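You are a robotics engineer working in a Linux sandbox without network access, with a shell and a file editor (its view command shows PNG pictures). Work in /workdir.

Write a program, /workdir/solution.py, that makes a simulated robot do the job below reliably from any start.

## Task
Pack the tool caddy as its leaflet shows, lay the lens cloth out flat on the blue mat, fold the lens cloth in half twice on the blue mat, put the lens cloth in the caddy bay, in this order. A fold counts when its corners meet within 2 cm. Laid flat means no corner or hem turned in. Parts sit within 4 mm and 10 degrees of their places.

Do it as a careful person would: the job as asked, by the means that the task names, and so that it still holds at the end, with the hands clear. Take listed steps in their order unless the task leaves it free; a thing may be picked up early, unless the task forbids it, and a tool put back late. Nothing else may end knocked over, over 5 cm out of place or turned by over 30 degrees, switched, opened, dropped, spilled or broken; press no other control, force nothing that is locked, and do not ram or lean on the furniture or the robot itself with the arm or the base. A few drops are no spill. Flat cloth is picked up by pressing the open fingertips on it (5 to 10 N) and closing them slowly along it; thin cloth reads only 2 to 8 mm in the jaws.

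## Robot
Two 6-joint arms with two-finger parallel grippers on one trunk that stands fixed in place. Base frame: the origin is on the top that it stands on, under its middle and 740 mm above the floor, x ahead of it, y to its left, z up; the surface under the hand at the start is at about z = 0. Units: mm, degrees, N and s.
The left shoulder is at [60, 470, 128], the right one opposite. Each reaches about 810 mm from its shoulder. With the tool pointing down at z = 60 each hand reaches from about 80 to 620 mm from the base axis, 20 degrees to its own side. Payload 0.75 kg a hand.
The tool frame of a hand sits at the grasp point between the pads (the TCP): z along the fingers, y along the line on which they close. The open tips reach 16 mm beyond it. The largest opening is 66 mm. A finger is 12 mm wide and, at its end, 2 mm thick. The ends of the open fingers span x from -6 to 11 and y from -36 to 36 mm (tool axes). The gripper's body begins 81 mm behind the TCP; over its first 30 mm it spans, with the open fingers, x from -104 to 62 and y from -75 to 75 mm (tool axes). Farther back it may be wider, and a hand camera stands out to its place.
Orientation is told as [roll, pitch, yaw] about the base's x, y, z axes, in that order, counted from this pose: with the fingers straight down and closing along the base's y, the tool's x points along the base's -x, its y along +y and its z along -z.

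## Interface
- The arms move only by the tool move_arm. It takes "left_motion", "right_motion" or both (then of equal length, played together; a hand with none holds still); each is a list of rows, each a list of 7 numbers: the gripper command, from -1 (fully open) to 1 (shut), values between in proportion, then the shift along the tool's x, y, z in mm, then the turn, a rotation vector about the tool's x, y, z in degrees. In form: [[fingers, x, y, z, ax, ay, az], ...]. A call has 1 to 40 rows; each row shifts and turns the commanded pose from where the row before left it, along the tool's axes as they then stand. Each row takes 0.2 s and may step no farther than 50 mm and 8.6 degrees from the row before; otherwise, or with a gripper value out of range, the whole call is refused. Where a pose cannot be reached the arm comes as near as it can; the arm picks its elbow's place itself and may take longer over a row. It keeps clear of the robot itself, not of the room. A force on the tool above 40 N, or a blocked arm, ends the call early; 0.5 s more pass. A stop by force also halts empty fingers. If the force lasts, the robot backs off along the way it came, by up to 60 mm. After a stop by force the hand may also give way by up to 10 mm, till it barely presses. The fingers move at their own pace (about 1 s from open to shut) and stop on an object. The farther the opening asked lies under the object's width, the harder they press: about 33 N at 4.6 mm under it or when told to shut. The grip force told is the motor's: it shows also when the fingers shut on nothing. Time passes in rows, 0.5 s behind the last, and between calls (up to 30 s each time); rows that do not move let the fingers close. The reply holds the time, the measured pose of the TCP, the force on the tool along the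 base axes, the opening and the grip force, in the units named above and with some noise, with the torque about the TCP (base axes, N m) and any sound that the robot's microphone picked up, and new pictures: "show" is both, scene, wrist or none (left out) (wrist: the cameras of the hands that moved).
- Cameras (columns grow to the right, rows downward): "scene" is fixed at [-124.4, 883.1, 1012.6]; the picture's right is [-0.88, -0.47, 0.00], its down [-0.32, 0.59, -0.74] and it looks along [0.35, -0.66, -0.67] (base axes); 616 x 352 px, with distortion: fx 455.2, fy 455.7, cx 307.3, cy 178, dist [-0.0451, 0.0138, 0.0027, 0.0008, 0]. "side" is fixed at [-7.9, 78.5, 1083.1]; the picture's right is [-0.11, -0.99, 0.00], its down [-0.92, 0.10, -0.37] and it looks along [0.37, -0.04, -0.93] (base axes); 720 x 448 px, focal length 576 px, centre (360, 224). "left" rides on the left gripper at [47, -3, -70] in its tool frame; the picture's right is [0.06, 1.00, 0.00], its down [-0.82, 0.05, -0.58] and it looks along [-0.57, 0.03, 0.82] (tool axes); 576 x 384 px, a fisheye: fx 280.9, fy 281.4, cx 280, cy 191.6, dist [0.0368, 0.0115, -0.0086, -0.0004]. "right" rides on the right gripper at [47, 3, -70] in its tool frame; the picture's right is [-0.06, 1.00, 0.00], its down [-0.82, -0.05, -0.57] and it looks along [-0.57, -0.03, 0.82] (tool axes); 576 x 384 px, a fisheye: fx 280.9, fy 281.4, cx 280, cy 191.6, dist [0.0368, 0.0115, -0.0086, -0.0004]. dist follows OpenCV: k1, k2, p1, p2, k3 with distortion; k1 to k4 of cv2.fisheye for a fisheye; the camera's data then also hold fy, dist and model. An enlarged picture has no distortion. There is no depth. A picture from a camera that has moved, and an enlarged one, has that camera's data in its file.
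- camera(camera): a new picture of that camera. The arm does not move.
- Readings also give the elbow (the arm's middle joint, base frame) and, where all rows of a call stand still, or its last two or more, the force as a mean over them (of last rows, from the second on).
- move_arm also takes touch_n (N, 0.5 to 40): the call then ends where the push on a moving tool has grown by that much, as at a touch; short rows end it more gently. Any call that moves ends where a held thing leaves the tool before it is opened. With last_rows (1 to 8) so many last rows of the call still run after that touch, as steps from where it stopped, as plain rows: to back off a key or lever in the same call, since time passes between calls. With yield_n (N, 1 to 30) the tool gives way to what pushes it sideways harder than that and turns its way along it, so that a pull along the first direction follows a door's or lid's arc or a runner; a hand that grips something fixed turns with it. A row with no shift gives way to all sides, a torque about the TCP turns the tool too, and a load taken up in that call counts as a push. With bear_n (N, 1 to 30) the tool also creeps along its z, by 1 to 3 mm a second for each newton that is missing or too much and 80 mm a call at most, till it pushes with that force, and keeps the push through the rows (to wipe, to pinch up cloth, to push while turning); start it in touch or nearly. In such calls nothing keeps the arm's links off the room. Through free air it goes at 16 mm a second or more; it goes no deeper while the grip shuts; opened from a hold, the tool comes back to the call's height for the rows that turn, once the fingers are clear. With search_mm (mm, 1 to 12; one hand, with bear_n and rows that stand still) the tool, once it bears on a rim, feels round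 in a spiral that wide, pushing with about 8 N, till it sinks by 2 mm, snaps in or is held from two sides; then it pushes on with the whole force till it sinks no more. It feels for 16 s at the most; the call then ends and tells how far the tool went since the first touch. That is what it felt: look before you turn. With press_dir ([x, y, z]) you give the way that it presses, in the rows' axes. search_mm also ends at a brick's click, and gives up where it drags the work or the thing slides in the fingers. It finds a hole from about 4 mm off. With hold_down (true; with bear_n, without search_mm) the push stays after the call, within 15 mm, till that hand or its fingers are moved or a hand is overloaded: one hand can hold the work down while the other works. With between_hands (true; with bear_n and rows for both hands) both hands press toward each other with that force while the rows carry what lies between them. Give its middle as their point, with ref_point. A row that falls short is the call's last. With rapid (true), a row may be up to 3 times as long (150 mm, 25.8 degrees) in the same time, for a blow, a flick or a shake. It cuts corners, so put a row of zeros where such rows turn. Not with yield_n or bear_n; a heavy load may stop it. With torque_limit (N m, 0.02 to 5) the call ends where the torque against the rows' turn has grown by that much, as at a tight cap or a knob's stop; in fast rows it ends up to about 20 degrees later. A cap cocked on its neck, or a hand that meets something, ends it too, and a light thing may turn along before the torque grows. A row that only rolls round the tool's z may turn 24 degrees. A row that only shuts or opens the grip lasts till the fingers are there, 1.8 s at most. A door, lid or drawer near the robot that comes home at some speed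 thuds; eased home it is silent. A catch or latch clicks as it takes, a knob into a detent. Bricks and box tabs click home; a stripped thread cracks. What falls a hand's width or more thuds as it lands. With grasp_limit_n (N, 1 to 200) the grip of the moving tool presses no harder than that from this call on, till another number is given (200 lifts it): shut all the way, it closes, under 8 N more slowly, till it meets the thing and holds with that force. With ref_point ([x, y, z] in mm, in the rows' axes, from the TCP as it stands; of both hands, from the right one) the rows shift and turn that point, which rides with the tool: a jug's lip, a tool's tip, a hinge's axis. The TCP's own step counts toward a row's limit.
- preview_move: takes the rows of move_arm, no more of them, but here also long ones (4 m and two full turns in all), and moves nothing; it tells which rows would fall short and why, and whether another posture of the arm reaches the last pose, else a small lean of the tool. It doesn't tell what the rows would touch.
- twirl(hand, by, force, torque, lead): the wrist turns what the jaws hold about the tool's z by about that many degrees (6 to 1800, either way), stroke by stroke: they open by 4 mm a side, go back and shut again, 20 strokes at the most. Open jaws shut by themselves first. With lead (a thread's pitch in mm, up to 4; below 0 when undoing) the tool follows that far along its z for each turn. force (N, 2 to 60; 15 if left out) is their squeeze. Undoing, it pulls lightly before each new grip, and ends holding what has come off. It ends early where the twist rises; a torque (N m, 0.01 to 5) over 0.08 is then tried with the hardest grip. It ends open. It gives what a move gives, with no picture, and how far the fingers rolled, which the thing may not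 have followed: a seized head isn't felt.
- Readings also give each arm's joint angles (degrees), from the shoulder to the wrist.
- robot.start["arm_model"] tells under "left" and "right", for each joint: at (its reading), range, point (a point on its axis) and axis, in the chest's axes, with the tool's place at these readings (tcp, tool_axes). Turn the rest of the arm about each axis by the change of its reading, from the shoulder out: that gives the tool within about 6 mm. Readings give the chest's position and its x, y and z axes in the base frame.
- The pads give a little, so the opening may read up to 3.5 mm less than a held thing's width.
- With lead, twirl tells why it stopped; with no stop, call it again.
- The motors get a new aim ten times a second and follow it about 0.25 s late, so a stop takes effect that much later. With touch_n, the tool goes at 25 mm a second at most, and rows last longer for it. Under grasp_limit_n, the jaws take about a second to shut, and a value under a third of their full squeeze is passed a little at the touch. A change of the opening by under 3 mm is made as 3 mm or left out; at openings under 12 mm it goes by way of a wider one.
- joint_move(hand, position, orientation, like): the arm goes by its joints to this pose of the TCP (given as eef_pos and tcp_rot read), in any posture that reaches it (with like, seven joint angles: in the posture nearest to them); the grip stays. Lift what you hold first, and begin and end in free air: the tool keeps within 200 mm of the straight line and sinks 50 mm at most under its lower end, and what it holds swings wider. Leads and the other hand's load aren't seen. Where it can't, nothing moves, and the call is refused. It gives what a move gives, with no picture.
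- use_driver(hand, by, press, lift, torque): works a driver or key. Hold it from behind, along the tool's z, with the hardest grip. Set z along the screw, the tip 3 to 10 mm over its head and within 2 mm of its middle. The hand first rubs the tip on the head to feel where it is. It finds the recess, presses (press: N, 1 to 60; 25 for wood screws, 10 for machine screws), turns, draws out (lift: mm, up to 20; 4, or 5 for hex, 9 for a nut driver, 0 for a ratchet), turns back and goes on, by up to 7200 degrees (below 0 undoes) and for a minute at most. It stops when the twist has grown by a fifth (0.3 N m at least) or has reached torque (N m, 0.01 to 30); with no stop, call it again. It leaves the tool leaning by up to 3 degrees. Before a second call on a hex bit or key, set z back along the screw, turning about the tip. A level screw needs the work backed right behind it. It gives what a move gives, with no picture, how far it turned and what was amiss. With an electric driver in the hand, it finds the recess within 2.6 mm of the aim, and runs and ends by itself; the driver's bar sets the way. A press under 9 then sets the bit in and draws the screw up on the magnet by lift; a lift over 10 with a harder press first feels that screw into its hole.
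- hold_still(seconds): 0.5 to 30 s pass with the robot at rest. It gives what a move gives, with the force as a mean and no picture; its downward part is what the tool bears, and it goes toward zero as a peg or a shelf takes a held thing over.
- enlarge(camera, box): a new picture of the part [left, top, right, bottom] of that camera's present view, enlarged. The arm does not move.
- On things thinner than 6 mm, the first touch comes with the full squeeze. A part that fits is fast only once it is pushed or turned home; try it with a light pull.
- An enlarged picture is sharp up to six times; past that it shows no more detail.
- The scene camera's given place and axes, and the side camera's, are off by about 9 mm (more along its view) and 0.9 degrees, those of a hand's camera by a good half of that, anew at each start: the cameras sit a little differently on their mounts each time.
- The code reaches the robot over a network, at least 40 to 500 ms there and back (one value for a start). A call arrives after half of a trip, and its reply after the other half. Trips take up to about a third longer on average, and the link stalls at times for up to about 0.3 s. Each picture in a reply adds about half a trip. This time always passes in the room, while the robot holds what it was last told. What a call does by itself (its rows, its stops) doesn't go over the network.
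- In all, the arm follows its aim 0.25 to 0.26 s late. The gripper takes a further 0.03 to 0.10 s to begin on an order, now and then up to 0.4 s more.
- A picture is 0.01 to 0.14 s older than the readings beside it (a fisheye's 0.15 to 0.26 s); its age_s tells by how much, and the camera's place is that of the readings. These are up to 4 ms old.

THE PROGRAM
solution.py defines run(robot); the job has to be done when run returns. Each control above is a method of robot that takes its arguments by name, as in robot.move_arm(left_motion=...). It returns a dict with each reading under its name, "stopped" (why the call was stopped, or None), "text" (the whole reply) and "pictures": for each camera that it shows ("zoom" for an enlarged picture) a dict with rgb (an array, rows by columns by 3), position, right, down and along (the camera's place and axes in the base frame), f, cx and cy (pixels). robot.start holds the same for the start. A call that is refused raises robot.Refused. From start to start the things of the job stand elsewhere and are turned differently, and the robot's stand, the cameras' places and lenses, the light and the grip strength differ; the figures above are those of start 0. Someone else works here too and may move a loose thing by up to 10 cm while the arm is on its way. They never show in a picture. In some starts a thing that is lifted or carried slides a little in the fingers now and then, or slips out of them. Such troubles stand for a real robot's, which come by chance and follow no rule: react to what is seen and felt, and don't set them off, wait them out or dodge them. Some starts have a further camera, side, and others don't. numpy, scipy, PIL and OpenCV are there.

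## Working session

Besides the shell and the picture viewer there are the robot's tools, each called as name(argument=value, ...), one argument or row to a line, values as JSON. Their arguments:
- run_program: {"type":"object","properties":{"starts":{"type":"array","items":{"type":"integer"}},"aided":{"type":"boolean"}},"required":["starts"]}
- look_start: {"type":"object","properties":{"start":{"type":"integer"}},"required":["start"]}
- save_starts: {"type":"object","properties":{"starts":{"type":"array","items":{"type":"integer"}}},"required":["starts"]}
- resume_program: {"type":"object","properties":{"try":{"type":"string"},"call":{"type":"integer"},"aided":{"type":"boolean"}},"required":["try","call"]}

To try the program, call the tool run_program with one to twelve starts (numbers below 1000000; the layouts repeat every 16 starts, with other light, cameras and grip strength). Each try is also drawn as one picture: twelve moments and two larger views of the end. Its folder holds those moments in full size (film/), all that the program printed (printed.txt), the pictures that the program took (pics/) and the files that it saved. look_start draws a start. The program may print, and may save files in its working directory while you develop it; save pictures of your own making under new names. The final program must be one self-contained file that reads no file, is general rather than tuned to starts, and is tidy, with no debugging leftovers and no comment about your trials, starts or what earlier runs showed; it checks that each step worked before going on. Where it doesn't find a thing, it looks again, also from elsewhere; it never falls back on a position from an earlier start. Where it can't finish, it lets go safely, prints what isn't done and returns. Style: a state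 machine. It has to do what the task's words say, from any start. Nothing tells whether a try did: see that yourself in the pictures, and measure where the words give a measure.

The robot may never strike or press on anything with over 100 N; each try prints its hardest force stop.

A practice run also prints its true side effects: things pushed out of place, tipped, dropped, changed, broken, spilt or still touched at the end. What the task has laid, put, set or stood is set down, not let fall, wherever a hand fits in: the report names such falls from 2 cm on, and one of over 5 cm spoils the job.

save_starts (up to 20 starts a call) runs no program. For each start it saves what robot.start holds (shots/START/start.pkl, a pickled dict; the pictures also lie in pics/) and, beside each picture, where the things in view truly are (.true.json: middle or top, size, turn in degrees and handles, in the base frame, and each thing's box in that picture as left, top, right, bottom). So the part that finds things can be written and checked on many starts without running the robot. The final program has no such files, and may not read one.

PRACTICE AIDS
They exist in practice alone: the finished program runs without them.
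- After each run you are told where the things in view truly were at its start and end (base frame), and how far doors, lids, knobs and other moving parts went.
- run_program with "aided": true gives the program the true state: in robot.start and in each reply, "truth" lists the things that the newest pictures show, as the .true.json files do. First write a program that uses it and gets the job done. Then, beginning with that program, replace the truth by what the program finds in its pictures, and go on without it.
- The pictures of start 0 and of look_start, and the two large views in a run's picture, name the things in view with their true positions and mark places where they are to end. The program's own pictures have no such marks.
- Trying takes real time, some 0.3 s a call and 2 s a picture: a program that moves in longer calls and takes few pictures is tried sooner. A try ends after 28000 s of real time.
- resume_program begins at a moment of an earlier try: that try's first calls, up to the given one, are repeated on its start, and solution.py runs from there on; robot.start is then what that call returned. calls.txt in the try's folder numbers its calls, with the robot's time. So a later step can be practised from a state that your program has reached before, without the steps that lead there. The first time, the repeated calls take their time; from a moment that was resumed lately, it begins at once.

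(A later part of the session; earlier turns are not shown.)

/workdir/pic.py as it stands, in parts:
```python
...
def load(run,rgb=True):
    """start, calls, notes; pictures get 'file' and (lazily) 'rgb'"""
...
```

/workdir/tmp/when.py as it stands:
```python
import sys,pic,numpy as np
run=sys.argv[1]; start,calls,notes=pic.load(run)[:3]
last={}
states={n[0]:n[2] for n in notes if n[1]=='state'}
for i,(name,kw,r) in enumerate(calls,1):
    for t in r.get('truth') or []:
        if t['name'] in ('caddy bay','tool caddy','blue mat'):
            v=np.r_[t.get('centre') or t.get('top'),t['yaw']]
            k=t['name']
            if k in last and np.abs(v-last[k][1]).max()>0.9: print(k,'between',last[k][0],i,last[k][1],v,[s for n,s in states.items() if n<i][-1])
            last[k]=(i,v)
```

```bash
cd /workdir; ls runs/048_start92; cat tmp/f2b.py | head -60
```

```text
 with final yaw. tv.py = top views of mat.
calls.txt
film
film.png
log.pkl
pics
printed.txt
say.txt
solution.py
import sys,glob,re,numpy as np
def C(line):
    m=re.search(r'(-?\d+,-?\d+,-?\d+ ){4}open',line)
    return m and np.array([list(map(int,p.split(','))) for p in m[0].split()[:4]])
V=lambda t:np.array(list(map(int,t.split(','))))
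for d in sorted(glob.glob('runs/'+sys.argv[1]+'*')):
    L=[l for l in open(d+'/say.txt') if 'why' not in l]
    ii=[i for i,l in enumerate(L) if '>> fold_once' in l]
    if not ii: continue
    i=ii[-1]; c=C([l for l in L[:i] if 'overview' in l][-1]); k=np.argsort(c[:,0]); n,f=k[:2],k[2:]; order=[n[c[n,1].argmax()],f[c[f,1].argmax()],f[c[f,1].argmin()],n[c[n,1].argmin()]]
    for i in [i for i,l in enumerate(L) if '>> fold_twice' in l][:2]:
        S=L[i:]; S=S[:next((j for j,l in enumerate(S) if '<< fold_tw' in l),len(S))]
        p=[l for l in S if ' pinch ' in l]
        if not p: continue
        m=re.search(r'l at (\S+) G\d+ o(\S+)',p[0]); a=V(m[1])*(1,1,0); leads=[l for l in S if 'lead l' in l and C(l) is not None]
        g=lambda l:' '.join('%d,%d,%d'%tuple(q-a) for q in C(l)[order][1:3])
        pr=re.search(r'l F(\S+) off (\[.*?\]) tilt (\[.*?\])',[l for l in S if ' press ' in l][0])
        st=re.findall(r'pinch r at \S+ G\d+ o(\S+)',''.join(L[i+len(S):])) if 'clear True' in ''.join(S) else ''
        print(d[-2:],S[0].split()[0],re.search(r"\('l'.*?\)",''.join(S))[0][5:],'before',g(leads[0]),'F',pr[1],'after',g(leads[1]),'o',m[2],'OK' if 'clear True' in ''.join(S) else 'MISS','stow',st)
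```

```bash
cd /workdir && cat tmp/jam.py; cat tmp/stub.py; cat dev/x10.py dev/x11.py dev/var.py; cat res.py
```

```text
import sys,re,glob,pic
for run in sorted(glob.glob('runs/04[78]_start*')):
    txt=[l for l in open(run+'/say.txt') if 'why' not in l]; calls=pic.load(run)[1]; st=''; out=[]
    for l in txt:
        if '>>' in l: st=l.split()[-1]
        if ' pinch ' in l and st!='lift':
            n=int(re.match(r'\[(\d+)\]',l).group(1)); arms=re.findall(r'([lr]) at',l)
            for a in arms:
                side={'l':'left','r':'right'}[a]; o=[calls[k][2][side+'_grip_width'] for k in (n-2,n-1)]
                if max(o)>4.3 or st=='fold_twice' and a=='l': out.append('%s %s %.1f>%.1f'%(st[-5:],a,*o))
    print(run[5:],'; '.join(out))
import sys,re,numpy as np,cv2,pic
T=[]
for s in sys.argv[2:]:
    run='048_start'+s; txt=[l for l in open(f'runs/{run}/say.txt') if 'why' not in l]
    i=max(k for k,l in enumerate(txt) if 'lifts clear True' in l)
    n=int(re.match(r'\[(\d+)\]',txt[i]).group(1))+int(sys.argv[1])
    r=pic.load(run)[1][n-1][2]; im=pic.rgb(r['pictures']['left'])[60:330,130:430].copy()
    im=np.clip(im*1.3,0,255).astype(np.uint8); cv2.putText(im,f'{s}:{n}',(2,12),0,.45,(255,0,255)); T.append(im)
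T+=[T[0]*0]*(-len(T)%4); cv2.imwrite('tmp/a.png',np.vstack([np.hstack(T[i:i+4]) for i in range(0,len(T),4)])[...,::-1])
def corner_near(w,p):
    t=true_cloth(w)
    return '' if t is None else ' '.join(ints(q) for q in t[0] if np.linalg.norm(q-p)<45)
spy(Hands,'smooth',lambda h,r,s:say('    stroke layers',s.layers,'end',ints(s.end),'|',corner_near(h.place,s.end)))
spy(Cloth,'lifts_clear',lambda c,r,*a:say('    lifts clear',r))
def nudge2(h,start,shift,f=Hands.nudge):
    f(h,start,shift); say('    nudge',ints(start),ints(shift),'tip',*[ints(a.tip) for a in h.holds],'|',cloth_line(h.place))
Hands.nudge=nudge2
spy(Cloth,'worst_miss',lambda c,r,*a:say('    miss',ints(r[1]),'at',ints(r[0]),'lower',ints(c.lower[:2,3]),'%.1f'%yaw_of(c.lower)))
def variant(n):
    Cloth.STROKE_ALL=not n%2; say('variant',n,Cloth.STROKE_ALL)
def lead_spy(h,r,tracks,*a):
    if len(next(iter(tracks.values())))>9 and all(t[-1].opening==0 for t in tracks.values()): say('    swept',*['%s o%.1f'%(a.side[0],a.opening) for a in tracks])
spy(Hands,'lead',lead_spy)
LAYOUTS=np.array([[325, -440, 511, -397], [302, -583, 423, -408], [309, -583, 672, -514], [330, -523, 458, -351], [300, -533, 493, -337], [298, -471, 439, -313], [325, -540, 428, -392], [378, -514, 439, -334], [325, -490, 470, -368], [342, -510, 666, -552], [322, -588, 454, -391], [325, -490, 515, -421], [300, -511, 542, -578], [301, -526, 306, -391], [301, -527, 496, -362], [325, -490, 483, -425]])
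def layout(robot):
    try: return int(np.linalg.norm(LAYOUTS-np.r_[truth(robot.start,'lens cloth')[0]['centre'][:2],truth(robot.start,'solder pump')[0]['centre'][:2]],axis=1).argmin())
    except Exception: return 0
def trial2(robot,f=trial):
    variant(layout(robot)); f(robot)
trial=trial2
"""res.py RUNPREFIX : per start, the true corners at the cloth's stages, in the cloth's terms (beyond, left, z) relative to the bottom corner"""
import sys,glob,re,numpy as np
def C(line):
    m=re.search(r'(-?\d+,-?\d+,-?\d+ ){4}open',line)
    return m and np.array([list(map(int,p.split(','))) for p in m[0].split()[:4]])
def spread(c): return '(%d/%d)'%tuple(max(np.linalg.norm((a-b)[:k]) for a in c for b in c) for k in (2,3))
for d in sorted(glob.glob('runs/'+sys.argv[1]+'*')):
    state=None; out=[]; order=None; flat=None
    for line in open(d+'/say.txt'):
        m=re.search(r'>> (\w+)',line)
        if m: state=m[1]
        c=C(line)
        if 'FAILED' in line or 'Error' in line: out.append(line.strip()[:50])
        if 'lifts clear False' in line: out.append('X')
        m=re.search(r'nudge \S+ (\S+),0',line)
        if m and state!='smooth': out.append('n'+m[1])
        if c is None or 'overview' not in line: continue
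        if state=='inspect':
            k=np.argsort(c[:,0]); n,f=k[:2],k[2:]; order=[n[c[n,1].argmax()],f[c[f,1].argmax()],f[c[f,1].argmin()],n[c[n,1].argmin()]]; flat=re.search(r'open (\S+)',line)[1]
        if order is None: continue
        c=c[order]
        if state=='check_first_fold': out.append('F1 %d,%d,%d %d,%d,%d'%(*(c[3]-c[0]),*(c[2]-c[1])))
        if state in('check_second_fold','square_up','check_bay'):
            e=c-c[0]*(1,1,0); e=e*(-1,1,1) if state=='check_second_fold' else e[:,[1,0,2]]
            out.append({'c':'F2' if 'fold' in state else 'end','s':'bay'}[state[0]]+' z%d '%e[0,2]+' '.join('%d,%d,%d'%tuple(p) for p in e[[3,2,1]])+' '+spread(c))
    print(d[-2:],flat,' | '.join(out))
```

```bash
cd /workdir && python3 tmp/when.py 049_start106 | head -8; for s in 104 105 106 107 108 109 110 111 112 113 114 115; do echo $s $(grep -v why runs/049_start$s/say.txt | grep -E '>> fold_|swept|lifts clear' | sed -e 's/\[[0-9]*\] *//' -e 's/.*>> fold_/|/' -e 's/swept//' -e 's/lifts clear//' | tr -s ' \n' ' ' | cut -c1-260); done
```

```text
caddy bay between 287 288 [ 482. -190.    7.  -90.] [ 451. -287.    7. -100.] fold_once
tool caddy between 287 288 [ 392. -190.   14.  -90.] [ 362. -272.   14. -100.] fold_once
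104 l o27.7 r o23.1 l o1.9 r o1.9 |once |once r o2.1 l o2.1 |twice l o2.3 r o2.5 True
105 l o1.6 r o1.6 |once r o1.7 l o2.2 |twice l o1.7 r o1.8 False |twice l o2.9 r o4.1 False |twice
106 l o1.7 r o1.7 |once r o8.5 l o8.5 r o3.7 l o3.4 l o0.0 l o2.4 |twice
107 l o3.1 r o0.0 r o1.3 r o2.1 |once r o7.5 l o2.1 r o3.4 |twice |twice |twice l o2.6 r o3.6 True r o3.4
108 l o6.7 l o1.6 r o0.0 r o0.0 r o1.6 |once r o2.0 l o2.0 |twice l o2.9 r o2.9 False |twice l o3.2 r o2.3 True
109 l o0.0 r o1.8 l o0.0 l o1.8 |once r o2.0 l o2.0 |twice
110 l o7.1 r o3.1 |once r o1.7 l o1.7 |twice l o4.1 r o4.1 True
111 l o2.0 r o1.8 |once r o1.7 l o2.0 |twice l o3.9 r o3.1 True
112 l o0.0 r o6.9 l o0.0 l o2.1 l o9.0 r o9.2 l o2.0 r o1.7 |once r o2.1 l o1.8 |twice l o2.3 r o7.7 r o2.0 False |twice l o2.2 r o2.4 False |twice l o3.2 r o3.0 False |twice l o2.4 r o7.5 r o3.2 False |twice
113 l o2.3 r o2.3 |once r o4.6 l o4.9 |twice l o1.9 r o1.5 False |twice
114 l o7.6 r o1.7 l o2.0 |once l o7.9 r o2.0 l o2.3 |twice l o1.7 r o0.0 r o0.0 r o0.7
115 r o1.0 r o1.7 l o1.7 r o1.7 |once r o3.6 l o1.7 |twice l o7.3 r o5.0 False |twice l o2.6 r o3.3 False |twice l o2.6 r o3.0 False |twice l o2.3 r o3.0 True r o6.3
```

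```bash
cd /workdir && grep -v why runs/049_start108/say.txt | grep -n -i -E 'tip' | head -5; grep -v why runs/049_start108/say.txt | awk '/tip pack/ && !f {f=1} f' | cut -c1-190 | head -60
```

```text
40:[54] choose tip cleaner at [ 232.8 -408.9    0.1] yaw 15 lean 0 open 54 t=168 cpu=0.2
42:[55] approach tip cleaner at [ 233.4 -408.9   -0.4] yaw 15 lean 0 open 54 t=172 cpu=0.4
44:[57] take tip cleaner  t=178 cpu=0.1
45:[57] feel tip cleaner  t=178 cpu=0.0
48:[58] carry tip cleaner  t=184 cpu=0.3
[134] choose tip pack at [ 546.2 -428.    -0.4] yaw -8 lean 0 open 40 t=360 cpu=0.1
[135]     seen True 0.80 0.87
[135] approach tip pack at [ 545.2 -427.6    0.2] yaw -7 lean 0 open 40 t=368 cpu=0.1
[139]     settle False [-0.  -0.7  0. ] [-0.1 -0.1  0. ]
[140] take tip pack  t=377 cpu=0.1
[140] feel tip pack  t=377 cpu=0.0
[141]     caddy (69, 0.95, array([-1. ,  0.7,  0.2,  0. ,  0. ,  0.1])) bias [ 0.4 -0.2 -0.2]
[141]     held in_hand [ 1.2 -0.7 23.3] [ 0.01 -0.   -1.  ] open 26.8 off [-0.1 20.5 32. ]
[141] carry tip pack  t=385 cpu=0.3
[142]     caddy (76, 0.67, array([-0.7, -0.1, -0.3, -0. ,  0. , -0. ])) bias [0.4 0.  0.1]
[142]     held in_hand [ 1.2 -0.7 23.3] [ 0.01 -0.   -1.  ] open 26.8 off [ 1.6  2.8 17.7]
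[146]     settle False [0.5 0.8 0.6] [ 0.1  0.2 -0.1]
[147]     caddy (78, 0.68, array([-0.3,  0.3,  0.1,  0. ,  0. ,  0. ])) bias [ 0.2 -0.1 -0.1]
[147]     held in_hand [ 1.2 -0.7 23.3] [ 0.01 -0.   -1.  ] open 26.8 off [ 0.3  0.6 16. ]
[151]     settle False [-0.1 -0.1  0.4] [ 0.1 -0.1 -0. ]
[151] align tip pack off [-0.1 -0.2 16. ] F [-0.7 -1.3 -0.7] t=400 cpu=0.2
[154]     caddy (75, 0.68, array([-0.4,  0.1, -0. ,  0. ,  0. ,  0. ])) bias [ 0.2 -0.1 -0. ]
[154]     held in_hand [ 1.2 -0.7 23.3] [ 0.01 -0.   -1.  ] open 26.8 off [ 0.4  0.2 12.6]
[167] insert tip pack off [ 4.2  2.3 12.7] F [-1.8  -3.48 22.08] t=442 cpu=0.2
[168] withdraw tip pack  t=444 cpu=0.0
[169]     caddy (79, 0.69, array([ 0. ,  0.3, -0.1, -0. ,  0. ,  0. ])) bias [-0.1 -0.2  0.1]
[169]     held in_hand [ 1.2 -0.7 23.3] [ 0.01 -0.   -1.  ] open 26.8 off [-0.3  2.  15.3]
[173]     settle False [ 0.6  1.  -0.1] [-0.2  0.  -0.1]
[173] align tip pack off [ 0.7  1.  15.5] F [-1.2 -0.6 -1.6] t=451 cpu=0.1
[176]     caddy (81, 0.69, array([-0.2,  0.4,  0.1,  0. ,  0. ,  0. ])) bias [ 0.2 -0.3 -0.1]
[176]     held in_hand [ 1.2 -0.7 23.3] [ 0.01 -0.   -1.  ] open 26.8 off [ 1.3  0.6 12.4]
[189] insert tip pack off [ 4.6  1.9 11.9] F [-2.2  -2.79 24.11] t=495 cpu=0.2
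[190] withdraw tip pack  t=497 cpu=0.0
[191]     caddy (45, 0.94, array([ 0.3,  0.1,  0. , -0. , -0. , -0.1])) bias [-0.2 -0.2  0. ]
[191]     held in_hand [ 1.2 -0.7 23.3] [ 0.01 -0.   -1.  ] open 26.8 off [-1.9  1.8 14.2]
[195]     settle False [0.6 1.2 0.1] [ 0.  -0.1  0. ]
[196]     caddy (78, 0.68, array([-0.2,  0.8,  0.3,  0.1,  0. ,  0. ])) bias [ 0.1 -0.5 -0.3]
[196]     held in_hand [ 1.2 -0.7 23.3] [ 0.01 -0.   -1.  ] open 26.8 off [ 1.2  1.  15.8]
[200]     settle False [ 0.3  1.2 -0.2] [-0.1  0.1  0.3]
[200] align tip pack off [ 0.4  1.2 15.4] F [ 0.   0.2 -0.9] t=511 cpu=0.2
[203]     caddy (73, 0.66, array([-0.2,  0.2,  0.1,  0. ,  0. ,  0. ])) bias [ 0.2 -0.1 -0.1]
[203]     held in_hand [ 1.2 -0.7 23.3] [ 0.01 -0.   -1.  ] open 26.8 off [ 0.7  0.2 11.8]
[216] insert tip pack off [ 4.3  1.  10.7] F [-2.15 -2.29 24.19] t=555 cpu=0.2
[217] withdraw tip pack  t=556 cpu=0.0
[218]     caddy None bias [ 0.  0. -0.]
[218]     held in_hand [ 1.2 -0.7 23.3] [ 0.01 -0.   -1.  ] open 26.8 off [-0.9 -0.2 11.9]
[221]     settle True [-0.2  0.2 -0.4] [-0.1 -0.   0. ]
[221] align tip pack off [-0.2  0.2 15.2] F [-1.2  0.5  0.1] t=563 cpu=0.1
[224]     caddy (78, 0.67, array([-0. ,  0.4,  0. ,  0. ,  0. , -0. ])) bias [ 0.  -0.4 -0.1]
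[224]     held in_hand [ 1.2 -0.7 23.3] [ 0.01 -0.   -1.  ] open 26.8 off [ 1.4  2.1 10.7]
[237] insert tip pack off [ 3.3  2.2 10. ] F [-2.07 -2.09 24.51] t=607 cpu=0.2
[238] withdraw tip pack  t=609 cpu=0.0
[239]     caddy (81, 0.69, array([-0.6,  1. ,  0.1,  0. ,  0. ,  0. ])) bias [ 0.5 -0.8 -0.2]
[239]     held in_hand [ 1.6 -0.7 20.3] [ 0.01 -0.   -1.  ] open 26.8 off [ 0.4  1.4 13.3]
[243]     settle False [-0.3  1.7 -1.4] [-0.1  0.2  0.1]
[243] align tip pack off [-0.2  1.8 14.2] F [ 0.6  0.2 -0.1] t=617 cpu=0.1
[246]     caddy (79, 0.69, array([ 0.1,  0.5,  0.1,  0. ,  0. , -0. ])) bias [-0.1 -0.6 -0.1]
[246]     held in_hand [ 1.6 -0.7 20.3] [ 0.01 -0.   -1.  ] open 26.8 off [ 0.1  2.2 12.8]
[259] insert tip pack off [ 4.2  2.4 11.7] F [-3.98 -4.99 30.24] t=661 cpu=0.2
[260] withdraw tip pack  t=662 cpu=0.0
[261]     caddy (78, 0.68, array([-0.2,  0.8,  0.2,  0. ,  0. ,  0. ])) bias [ 0.1 -0.7 -0.2]
[261]     held in_hand [ 1.6 -0.7 20.3] [ 0.01 -0.   -1.  ] open 26.8 off [ 0.1  1.8 12. ]
[265]     settle False [ 0.2  1.9 -0.7] [-0.4  0.3 -0.1]
[265] align tip pack off [ 0.4  2.  14.9] F [-1.4 -2.9 -0.9] t=670 cpu=0.1
[268]     caddy (75, 0.65, array([ 0.2,  0.6,  0.2,  0. ,  0. , -0.1])) bias [-0.1 -0.7 -0.1]
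```

```bash
cd /workdir && grep -v why runs/049_start108/say.txt | awk '/\[268\]/ && !f {f=1} f' | cut -c1-170 | head -24; sed -n 335,535p src/g_packing.py
```

```text
[268]     caddy (75, 0.65, array([ 0.2,  0.6,  0.2,  0. ,  0. , -0.1])) bias [-0.1 -0.7 -0.1]
[268]     held in_hand [ 1.6 -0.7 20.3] [ 0.01 -0.   -1.  ] open 26.8 off [ 1.4  3.7 11.7]
[273] insert tip pack off [ 1.7  0.6 10.4] F [-3.9  -5.87 29.29] t=691 cpu=0.1
[276]     caddy (52, 0.87, array([ 1.1,  0.8,  0.3,  0. , -0. , -0.2])) bias [-0.1 -0.1 -0.1]
[276] release tip pack  t=697 cpu=0.1
[276] lost tip pack  t=697 cpu=0.0
[276] choose tip pack  t=697 cpu=0.0
[277]     seen False 0.00 0.87
[278]     seen False 0.00 0.87
[279]     seen False 0.00 0.87
[280]     seen False 0.00 0.88
[281]     seen False 0.00 0.88
[282]     seen False 0.00 0.88
[283]     seen False 0.00 0.90
[284]     seen False 0.00 0.90
[285]     seen False 0.00 0.90
[286]     seen False 0.00 0.90
[287]     seen False 0.00 0.90
[288]     seen False 0.00 0.90
[289]     seen False 0.00 0.90
[290]     seen False 0.00 0.90
[290] survey None  t=755 cpu=2.0
[291]     seen False 0.00 0.90
[292]     seen False 0.00 0.90
        self.grasp = self.plan()
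        if self.grasp is None or np.linalg.norm(step_between(tool, self.grasp.tool(self.part.pose))) > 25:
            return self.choose
        return self.take

    def take(self):
        """Brings the fingers down round the part, checks that it is between them, and shuts them."""
        place, arm, part, grasp = self.place, self.arm, self.part, self.grasp
        tool = grasp.tool(part.pose)
        arm.set_opening(grasp.opening)
        over = arm.eased(raised(tool, part.shape.size[2] - part.shape.grip_height + 12))
        if not place.move(arm, arm.eased(raised(tool, arm.pose[2, 3] - tool[2, 3])), over, over, tool, pace=12, look=True):
            return self.back_off
        found = Search(place.look(arm), part.shape).fit(part.pose, ON_TABLE / 4, reaches=(14, 10, 6, 4, 3, 3))
        if found.score < 0.5:
            return self.back_off
        part.pose = found.pose
        place.settle(arm, grasp.tool(part.pose), across=1.5, along=1.5, angle=2.0, tries=2)
        grasp.in_hand = inverse(arm.pose) @ part.pose
        grasp.in_hand[1, 3] = 0
        place.grip([arm], 0, look=True)
        self.cleared.append(part.pose[:2, 3])
        return self.feel if self.holds else self.back_off

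    def feel(self):
        """Measures how the part sits between the shut fingers."""
        grasp, picture = self.grasp, self.place.look(self.arm)
        search = Search(picture, self.part.shape)
        found = search.fit(picture.tool @ grasp.in_hand, grasp.play(1.5, 0.8, 1.0, 0.6, 1.0, 1.2),
                           reaches=(12, 8, 6, 4, 3, 3))
        if found.score > 0.5:
            grasp.in_hand = inverse(picture.tool) @ found.pose
        grasp.edges = search.trace(picture.tool @ grasp.in_hand)
        if grasp.seat is None:
            self.cleared.append(self.cleared[-1] + 90 * unit(self.arm.shoulder[:2] - self.cleared[-1]))
            return self.set_down
        return self.carry

    def back_off(self):
        """Opens the fingers and lifts them clear."""
        self.spurned.append(self.grasp.tool(self.part.pose))
        self.place.grip([self.arm], self.grasp.opening, 1)
        self.place.move(self.arm, self.arm.eased(raised(self.arm.pose, 70)), pace=15)
        return self.choose

    def carry(self):
        place, arm = self.place, self.arm
        self.bias = np.eye(4)
        goal = self.over_pocket(0)
        place.follow({arm: self.carrying_path(moved(goal, -20 * goal[:3, 0]))}, look=True)
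        return self.align if self.holds and self.see_held(place.look(arm)) else self.set_down

    def set_down(self):
        """Stands a part that cannot be seated as it is held on the table again, to take it anew."""
        place, arm, part, grasp = self.place, self.arm, self.part, self.grasp
        if not self.holds:
            return self.release
        place.move(arm, arm.eased(raised(arm.pose, max(0.0, 57 - (arm.pose @ grasp.in_hand)[2, 3]))), pace=12, look=True)
        self.see_swung(place.look(arm))
        fixed, bodies, opening = self.fixed, self.bodies(part), grasp.width + 12

        def cost(pose):
            tool = grasp.tool(pose)
            if not arm.at_ease(tool) or abs(arm.twist(tool)) > 160 or apply(tool, HAND_POINTS)[:, 2].min() < 0:
                return np.inf
            gaps = self.room_for(tool, opening, fixed, bodies), clearance(part.shape.hull.placed(pose).points, fixed + bodies)
            return crowding(min(gaps) / 3) + abs(apart(pose[:3, 3], arm.shoulder) - 380) / 50 + abs(arm.twist(tool)) / 60

        pose = min((upright(*spot, yaw) for spot in self.cleared for yaw in range(0, 360, 30)), key=cost)
        tool = grasp.tool(pose)
        place.follow({arm: self.carrying_path(tool)})
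        place.move(arm, raised(tool, 14), pace=12)
        place.move(arm, raised(tool, -10), pace=4, free=False, touch_n=7)
        place.grip([arm], opening)
        place.move(arm, arm.eased(raised(tool, 80)), pace=12)
        part.pose = pose
        return self.choose

    def align(self):
        """Holds the part just over its pocket."""
        place, arm = self.place, self.arm
        self.attempt((self.part.pocket, "align"), 6, f"the {self.part.pocket} does not go into its pocket")
        place.move(arm, self.over_pocket(max(self.hover, self.offset[2])), self.over_pocket(self.hover),
                   pace=10, look=True)
        for _ in range(3):
            if not self.holds or not self.see_held(place.look(arm)):
                return self.set_down
            far_off = np.hypot(*self.offset[:2]) > 2
            place.settle(arm, self.over_pocket(self.hover), across=0.5, along=1.5, angle=0.5, tries=3)
            if not far_off:
                break
        return self.insert

    def insert(self):
        """Lowers the part into its pocket. Where it meets the foam, it is tried again a little aside."""
        place, arm = self.place, self.arm
        entry = POCKET_DEPTH - np.clip(8 / arm.stiffness, 3.5, 5.5)
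        place.move(arm, self.over_pocket(entry), pace=3, free=False)
        for aside in self.TAPS:
            if not self.holds:
                return self.release
            if self.offset[2] < POCKET_DEPTH - 2:
                return self.sink
            over = moved(self.over_pocket(self.hover), aside)
            place.move(arm, raised(arm.pose, self.hover - self.offset[2]), over, over, over,
                       moved(self.over_pocket(entry), aside), pace=3, free=False)
            if not aside.any() and self.has_slid():
                break
        return self.withdraw

    def has_slid(self):
        before = self.grasp.in_hand
        self.see_held(self.place.look(self.arm))
        return self.grasp.in_hand is not before

    def sink(self):
        """Lowers the part until it stands on the pocket's floor, or the fingertips reach the foam."""
        place, arm, grasp = self.place, self.arm, self.grasp
        unguided = self.aim[:3, 0] * bool(self.part.shape.taper)
        for beyond in (-0.5, 2.0):
            shift = (grasp.shortfall - beyond - self.offset[2]) * UP - (self.offset @ unguided) * unguided
            place.move(arm, moved(arm.pose, shift), pace=3, free=False)
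            if not self.holds or self.offset[2] < grasp.shortfall + 2.3:
                return self.release
        self.has_slid()
        allowed = 2.3 if self.tries[self.part.pocket, "align"] < 2 else 5.0
        return self.release if self.offset[2] < grasp.shortfall + allowed else self.withdraw

    def withdraw(self):
        self.place.move(self.arm, raised(self.arm.pose, self.hover + 3 - self.offset[2]), pace=4, free=False)
        return self.align

    def release(self):
        """Lets the part go, and looks from above whether it is in its pocket."""
        place, arm, part, grasp = self.place, self.arm, self.part, self.grasp
        felt_home = self.holds and self.offset[2] < 2.3
        place.grip([arm], grasp.width + 7, 2)
        clear = raised(arm.pose, part.shape.size[2] - part.shape.grip_height + 15)
        place.move(arm, arm.eased(clear), pace=12, free=False)
        arm.set_opening(WIDEST)
        over = self.over_pocket(0)
        back = moved(over, over[:3, 0] * (1, 1, 0) * 30)
        place.move(arm, arm.eased(raised(clear, max(0, 115 - clear[2, 3]))), arm.eased(raised(back, 135 - back[2, 3])),
                   look=True)
        picture = place.look(arm)
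        place.calibration.loosen("caddy", (1.0, 1.0, 0.3))
        self.see_caddy(picture, place.caddy @ grasp.seat)
        part.pose = place.caddy @ grasp.seat
        like_foam = part.shape.colour == "dark"
        if not (felt_home and like_foam or Search(picture, part.shape, self.bodies(part)).seated(part.pose)):
            return self.lost
        part.packed = felt_home
        return self.choose if felt_home else self.press_home

    def press_home(self):
        """Feels with the fingertips how high the part's top is, and rubs it home if it stands proud."""
        place, arm, part, grasp = self.place, self.arm, self.part, self.grasp
        width = max(8.0, grasp.width - 14)
        arm.set_opening(width)
        tool = grasp.tool(part.pose)
        tips = apply(tool, np.array([TIP_NEAR, TIP_FAR] * 2) * (1, 0, 1) + grid((0,), (-width / 2, width / 2), (0, 0)))
        top = POCKET_FLOOR + part.shape.top(apply(inverse(part.pose), tips))
        touch = inverse(self.bias) @ raised(tool, top - tips[:, 2].min())
        press = raised(touch, -np.clip(5 / arm.stiffness, 1.5, 4.0))
        place.move(arm, raised(touch, arm.pose[2, 3] - touch[2, 3]), raised(touch, 12), pace=15)
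        place.move(arm, raised(press, 1), pace=3, free=False)
        for x, y in ((5, 0), (9, 0), (0, 0), (-5, 0), (0, 2.5), (0, -2.5), (5, 0), (0, 0)):
            if arm.pose[2, 3] - touch[2, 3] > 2.0:
                place.move(arm, moved(press, part.pose[:3, :3] @ (x, y, 0)), pace=2.5, free=False)
        self.proud = arm.pose[2, 3] - touch[2, 3]
        part.packed = self.proud < 3.0
        place.move(arm, raised(touch, 25), pace=10, free=False)
        return self.choose if part.packed else self.regrip

    def regrip(self):
        """Takes a part that stands proud in its pocket out again."""
        place, arm, grasp = self.place, self.arm, self.grasp
        tool = self.over_pocket(max(grasp.shortfall, min(self.proud, POCKET_DEPTH)))
        self.tries[self.part.pocket, "regrip"] += 1
        place.grip([arm], grasp.width + 8, 1)
        place.move(arm, raised(tool, 15), tool, pace=6, free=False)
        place.grip([arm], 0)
        if not self.holds:
            return self.release
        grasp.in_hand = inverse(self.bias @ arm.pose) @ raised(self.part.pose, self.proud)
        place.move(arm, raised(arm.pose, 25), pace=6, free=False, look=True)
        return self.feel

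    def lost(self):
        self.part.forget()
        return self.choose

    def attempt(self, what, most, complaint):
        self.tries[what] += 1
        if self.tries[what] > most:
            raise Failed(complaint)


def crowding(gap):
    """Cost of passing something that closely."""
    return np.inf if gap < 0.5 else 0.3 * max(0.0, 8 - gap) ** 2
```

```bash
cd /workdir && cat m.py | head -30; python3 m.py 3 1400 049_start108:135 049_start108:141 049_start108:147 049_start108:154 049_start108:169 049_start108:239
```

```text
"""m.py cols width run:call[:cam] ... -> tmp/a.png"""
import sys,pic
L={}; ims=[]; lab=[]
for a in sys.argv[3:]:
    run,n,*cam=a.split(':')
    if run not in L: L[run]=pic.load(run)
    for c,p in L[run][1][int(n)-1][2]['pictures'].items():
        if not cam or c.startswith(cam[0]): ims.append(pic.rgb(p)); lab.append(a.replace('_start','/'))
pic.sheet(ims,'tmp/a.png',int(sys.argv[1]),int(sys.argv[2]),lab)
```

View /workdir/tmp/a.png

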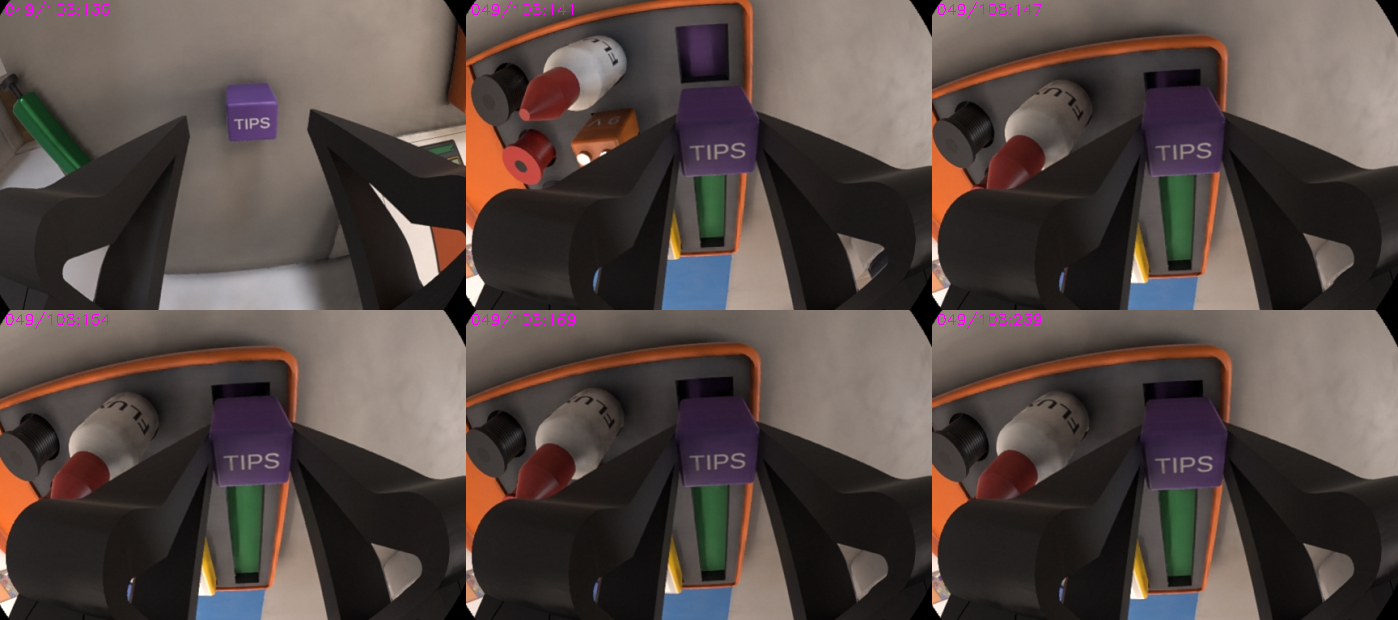

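```bash
cd /workdir && cat src/e_parts.py; python3 - <<'E'
import pic
st,calls=pic.load('049_start108')[:2]
for n in (0,134,140,276):
    r=st if n==0 else calls[n-1][2]
    for t in r.get('truth',[]):
        if 'tip pack' in str(t.get('name')): print(n,t)
E
grep -n "holds" -A6 src/g_packing.py | sed -n 1,12p
```

```text
# ---------------------------------------------------------------- the parts

def rounded_block(length, width, height, radius):
    """A block that stands on its origin, its edges rounded off."""
    half = np.array([length, width, height]) / 2
    insets = [radius * np.roll(inset, shift) for inset in ((0.0, 0.8, 0.8), (0.3, 0.3, 1.0)) for shift in range(3)]
    corners = np.vstack([(half - inset) * grid((-1, 1), (-1, 1), (-1, 1)) for inset in insets])
    return Solid(corners + half[2] * UP)


def rod(height, *levels, sides=16):
    """A body that lies along x at a height, through the given (radius, x) levels."""
    points = np.vstack([ring(radius, x, sides) for radius, x in levels])
    return Solid(points[:, (2, 0, 1)] + height * UP)


def disc(radius, height, x=0.0, y=0.0):
    return drum((radius, height), (radius, height + 0.05)).placed(frame((x, y, 0)))


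def patch(xs, ys, height):
    return block(xs, ys, (height, height + 0.05))


@dataclass(eq=False)
class Shape:
    """What a part looks like. Its axes stand under its middle, with x along its length."""

    pieces: list            # (solid, colour); the first colour is the telling one
    size: tuple
    period: float           # the turn after which it looks the same; 0 if it is round
    grip_height: float      # of the fingertips, when they hold it
    vague: int = 0          # so many of the first pieces have no exact outline
    taper: float = 0.0      # how far it is aimed toward its pointed end, as the blunt one catches on the foam

    def __post_init__(self):
        self.colour = self.pieces[0][1]
        self.hull = Solid(np.vstack([solid.corners for solid, _ in self.pieces]), spacing=5)
        self.middle = self.size[2] / 2 * UP
        self.yaws = np.arange(0, self.period or 1, 10.0)

    def edges(self, eye):
        found = []
        for solid, _ in self.pieces[self.vague:]:
            points, tangents = solid.edges(eye)
            lifted = points + 0.6 * unit(eye - points)
            free = ~np.any([other.hides(eye, lifted) for other, _ in self.pieces], axis=0)
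            found.append((points[free], tangents[free]))
        return tuple(np.vstack(arrays) for arrays in zip(*found))

    def top(self, points):
        """Height of the part under the highest of some places."""
        shares = [solid.entry(point + 100 * UP, point[None])[0] for point in level(points, 0) for solid, _ in self.pieces]
        return 100 * (1 - min(shares))

    def marks(self, picture, eye):
        """Marks for the part's colours, and for the lack of its colour round it, as an eye sees it."""
        sight = unit(self.middle - eye)
        across = unit(np.cross(sight, (0.6, 0.8, 0.01)))
        steps_across = span(np.linalg.norm(self.size) / 2 + 7, np.sqrt(self.size[0] * self.size[1]) / 12)
        targets = self.middle + grid(steps_across, steps_across) @ [across, np.cross(sight, across)]
        targets = targets[np.isfinite(self.hull.entry(eye, targets, 6))]
        entries = np.array([solid.entry(eye, targets) for solid, _ in self.pieces])
        share = entries.min(0)
        hit = np.isfinite(share)
        points = eye + share[hit, None] * (targets[hit] - eye)
        shown = np.array([colour for _, colour in self.pieces])[entries.argmin(0)[hit]]
        marks = [(points[shown == colour], picture.colours[colour], 3.0 if colour == self.colour else 1.0)
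                 for colour in dict.fromkeys(colour for _, colour in self.pieces) if colour]
        marks.append((targets[np.isinf(self.hull.entry(eye, targets, 1.0))], picture.colours[self.colour], -3.0))
        return [mark for mark in marks if len(mark[0])]


SHAPES = {
    "black spool": Shape([(drum((16, 0), (16, 34)), "dark")], (32, 32, 34), 0, 17),
    "red spool": Shape([(drum((16, 0), (16, 34)), "red"), (disc(4.7, 34), "")], (32, 32, 34), 0, 17),
    "solder spool": Shape([(disc(20.1, 29.9), "blue"), (disc(4.7, 30), ""), (disc(20.1, 0), "blue"),
                           (drum((17.4, 0.1), (17.4, 29.8)), "")], (40, 40, 30), 0, 15),
    "tip cleaner": Shape([(disc(15, 27.8), "yellow"), (drum((19, 0), (19, 27.5)), "plain")], (38, 38, 28), 0, 14, 1),
    "flux bottle": Shape([(drum((7.7, 53), (7.7, 64.8), (1.9, 77.5)), "red"),
                          (drum((14.2, 0), (14.2, 44.2), (7.7, 53)), "light")], (28, 28, 78), 0, 26),
    "battery": Shape([(rounded_block(16.8, 25.9, 45, 1.7), "orange"), (disc(3.7, 48, y=-6.4), ""),
                      (disc(3.7, 48, y=6.4), "")], (17, 26, 48), 180, 24),
    "multimeter": Shape([(rounded_block(84.3, 50, 26, 3.6), "yellow"),
                         (patch((-38.5, 38.5), (-19.8, 19.8), 26), "plain"),
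                         (patch((-35.5, -4.7), (-15.3, 15.3), 26.1), "light"),
                         (disc(12, 29, x=17), "dark")], (84, 50, 29), 360, 14),
    "tip pack": Shape([(rounded_block(27.6, 23.8, 34.2, 1.5), "purple")], (28, 24, 34), 180, 17),
    "solder pump": Shape([(rod(10.5, (11.3, -48.2), (11.3, 49.8), sides=8), "green"),
                          (rod(10.5, (7.2, 49.8), (1.7, 70.3)), "light"),
                          (rod(10.5, (2.5, -64.6), (2.5, -48.2), sides=8), ""),
                          (rod(10.5, (7.5, -70), (7.5, -64.6)), "dark")], (140, 21, 21), 360, 5, taper=0.7),
}
ON_TABLE = np.diag([4.0, 4.0, 1.0, 0.4, 0.4, 8.0]) ** 2


@dataclass
class Sighting:
    pose: np.ndarray
    score: float            # 1 if colours and edges are all as they should be
    in_view: float          # share of the part that nothing hid


class Search:
    """Looks for one kind of part in one picture, in which some solids may hide it."""

    def __init__(self, picture, shape, solids=()):
        self.picture, self.shape, self.solids = picture, shape, solids
        self.eye = picture.camera[:3, 3]

    def masked(self, points):
        return ~self.picture.shows(points) | hidden_by(self.solids, self.eye, points)

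    def marks(self, pose):
        """The marks that can be seen with the part at a pose, and their share of all."""
        marks = self.shape.marks(self.picture, apply(inverse(pose), self.eye))
        seen = ~self.masked(apply(pose, np.vstack([points for points, _, _ in marks])))
        seen = np.split(seen, np.cumsum([len(points) for points, _, _ in marks])[:-1])
        return [(points[free], image, weight) for (points, image, weight), free in zip(marks, seen)], seen[0].mean()

    def fit(self, expected, spread, start=None, reaches=(5, 3, 2, 2)):
        """The part, fitted by its edges."""
        if not self.shape.period:
            unturned = np.array([1, 1, 1, 1, 1, 0.01])
            spread = spread * np.outer(unturned, unturned)
        fit = fit_edges(self.picture, self.shape.edges, expected, spread, start, reaches, self.masked)
        marks, in_view = self.marks(fit.pose)
        return Sighting(fit.pose, 0.65 * best_pose(self.picture, [fit.pose], marks)[1] + 0.35 * fit.share, in_view)

    def trace(self, pose):
        """The part's clear edges just as the picture has them, as points and tangents in its axes."""
        local = inverse(self.picture.camera) @ pose
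        eye = inverse(local)[:3, 3]
        points, tangents = self.shape.edges(eye)
        across = unit(np.cross(tangents, points - eye))
        pixels = self.picture.pixels(apply(local, points))
        per_mm = self.picture.pixels(apply(local, points + across)) - pixels
        offsets, strength = self.picture.find_edges(pixels, unit(per_mm), 6)
        clear = (strength > 8) & ~self.masked(apply(pose, points))
        return (points + across * (offsets / np.linalg.norm(per_mm, axis=1))[:, None])[clear], tangents[clear]

    def seated(self, seat):
        """Whether the part shows above the foam as it does in its seat."""
        spread = np.diag([0.7, 0.7, 0.3, 0.3, 0.3, 1.0 if self.shape.period else 0.01]) ** 2
        fit = fit_edges(self.picture, self.shape.edges, seat, spread, None, (5, 4, 3, 3),
                        lambda points: self.masked(points) | (points[:, 2] < FOAM_TOP + 1))
        points, image, _ = self.marks(fit.pose)[0][0]
        points = points[apply(fit.pose, points)[:, 2] > FOAM_TOP + 1]
        coloured = len(points) and best_pose(self.picture, [fit.pose], [(points, image, 1.0)])[1] > 0.72
        return fit.share > 0.3 if self.shape.colour == "dark" else fit.share > 0.42 and coloured

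    def _shifted(self, pose, *grids):
        """Score and pose of the best match among level shifts, each grid a (reach, spacing)."""
        marks = self.marks(pose)[0]
        for reach, spacing in grids:
            shifts = level(grid(span(reach, spacing), span(reach, spacing)), 0)
            pose, score = best_pose(self.picture, [moved(pose, shift) for shift in shifts], marks)
        return score, pose

    def near(self, pose, turns=(0,)):
        """The part near a pose, at the best of some turns."""
        score, pose = self._shifted(pose, (30, 6))
        tries = [self._shifted(pose @ frame(rotation=about_z(angle)), (6, 3), (1.5, 1.5))
                 for angle in (turns if score > 0.35 else turns[:1])]
        tries.sort(key=lambda entry: -entry[0])
        return max((self.fit(turned, ON_TABLE) for _, turned in tries[:4]), key=lambda found: found.score)

    def anywhere(self, low, high, count=4):
        """Sightings of what looks most like the part in a region of the table."""
        def allowed(points):
            feet = level(points, 10)
            return ~self.masked(points) & np.all([solid.distance(feet) > 0 for solid in self.solids], axis=0)

        turns = {0: (0,), 180: np.arange(0, 180, 15), 360: (0, -4, 4)}[self.shape.period]
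        marks = self.shape.marks(self.picture, 2000 * UP)
        poses = find_flat(self.picture, marks, self.shape.yaws, low, high, 4.0, count, allowed)
        return [self.near(pose, turns) for pose in poses if best_pose(self.picture, [pose], marks[:1])[1] > 0.25]
0 {'name': 'tip pack', 'centre': [547.0, -420.0, 17.0], 'size': [28.0, 24.0, 34.0], 'yaw': 83.0, 'tilt': 0, 'foot_top_z': [0.0, 34.0]}
134 {'name': 'tip pack', 'centre': [547.0, -420.0, 17.0], 'size': [28.0, 24.0, 34.0], 'yaw': 83.0, 'tilt': 0, 'foot_top_z': [0.0, 34.0]}
140 {'name': 'tip pack', 'centre': [547.0, -422.0, 17.0], 'size': [28.0, 24.0, 34.0], 'yaw': 82.0, 'tilt': 0, 'foot_top_z': [0.0, 34.0]}
276 {'name': 'tip pack', 'centre': [241.0, -214.0, 33.0], 'size': [28.0, 24.0, 34.0], 'yaw': 180.0, 'tilt': 56, 'foot_top_z': [12.0, 54.0]}
169:        return self.holds and fit.share > 0.6
170-
171-    def see_swung(self, picture):
172-        """Finds a part that has turned between the pads."""
173-        grasp, search = self.grasp, Search(picture, self.part.shape)
174-        poses = [picture.tool @ PADS @ frame(rotation=about_y(angle)) @ frame((0, 0, slide)) @ inverse(PADS) @ grasp.in_hand
175-                 for angle in span(48, 12) for slide in (0, 5, 10, 15)]
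--
182:    def holds(self):
183-        return -5 < self.arm.opening - self.grasp.width < 3
184-
185-    # ------------------------------------------------------------ planning
```

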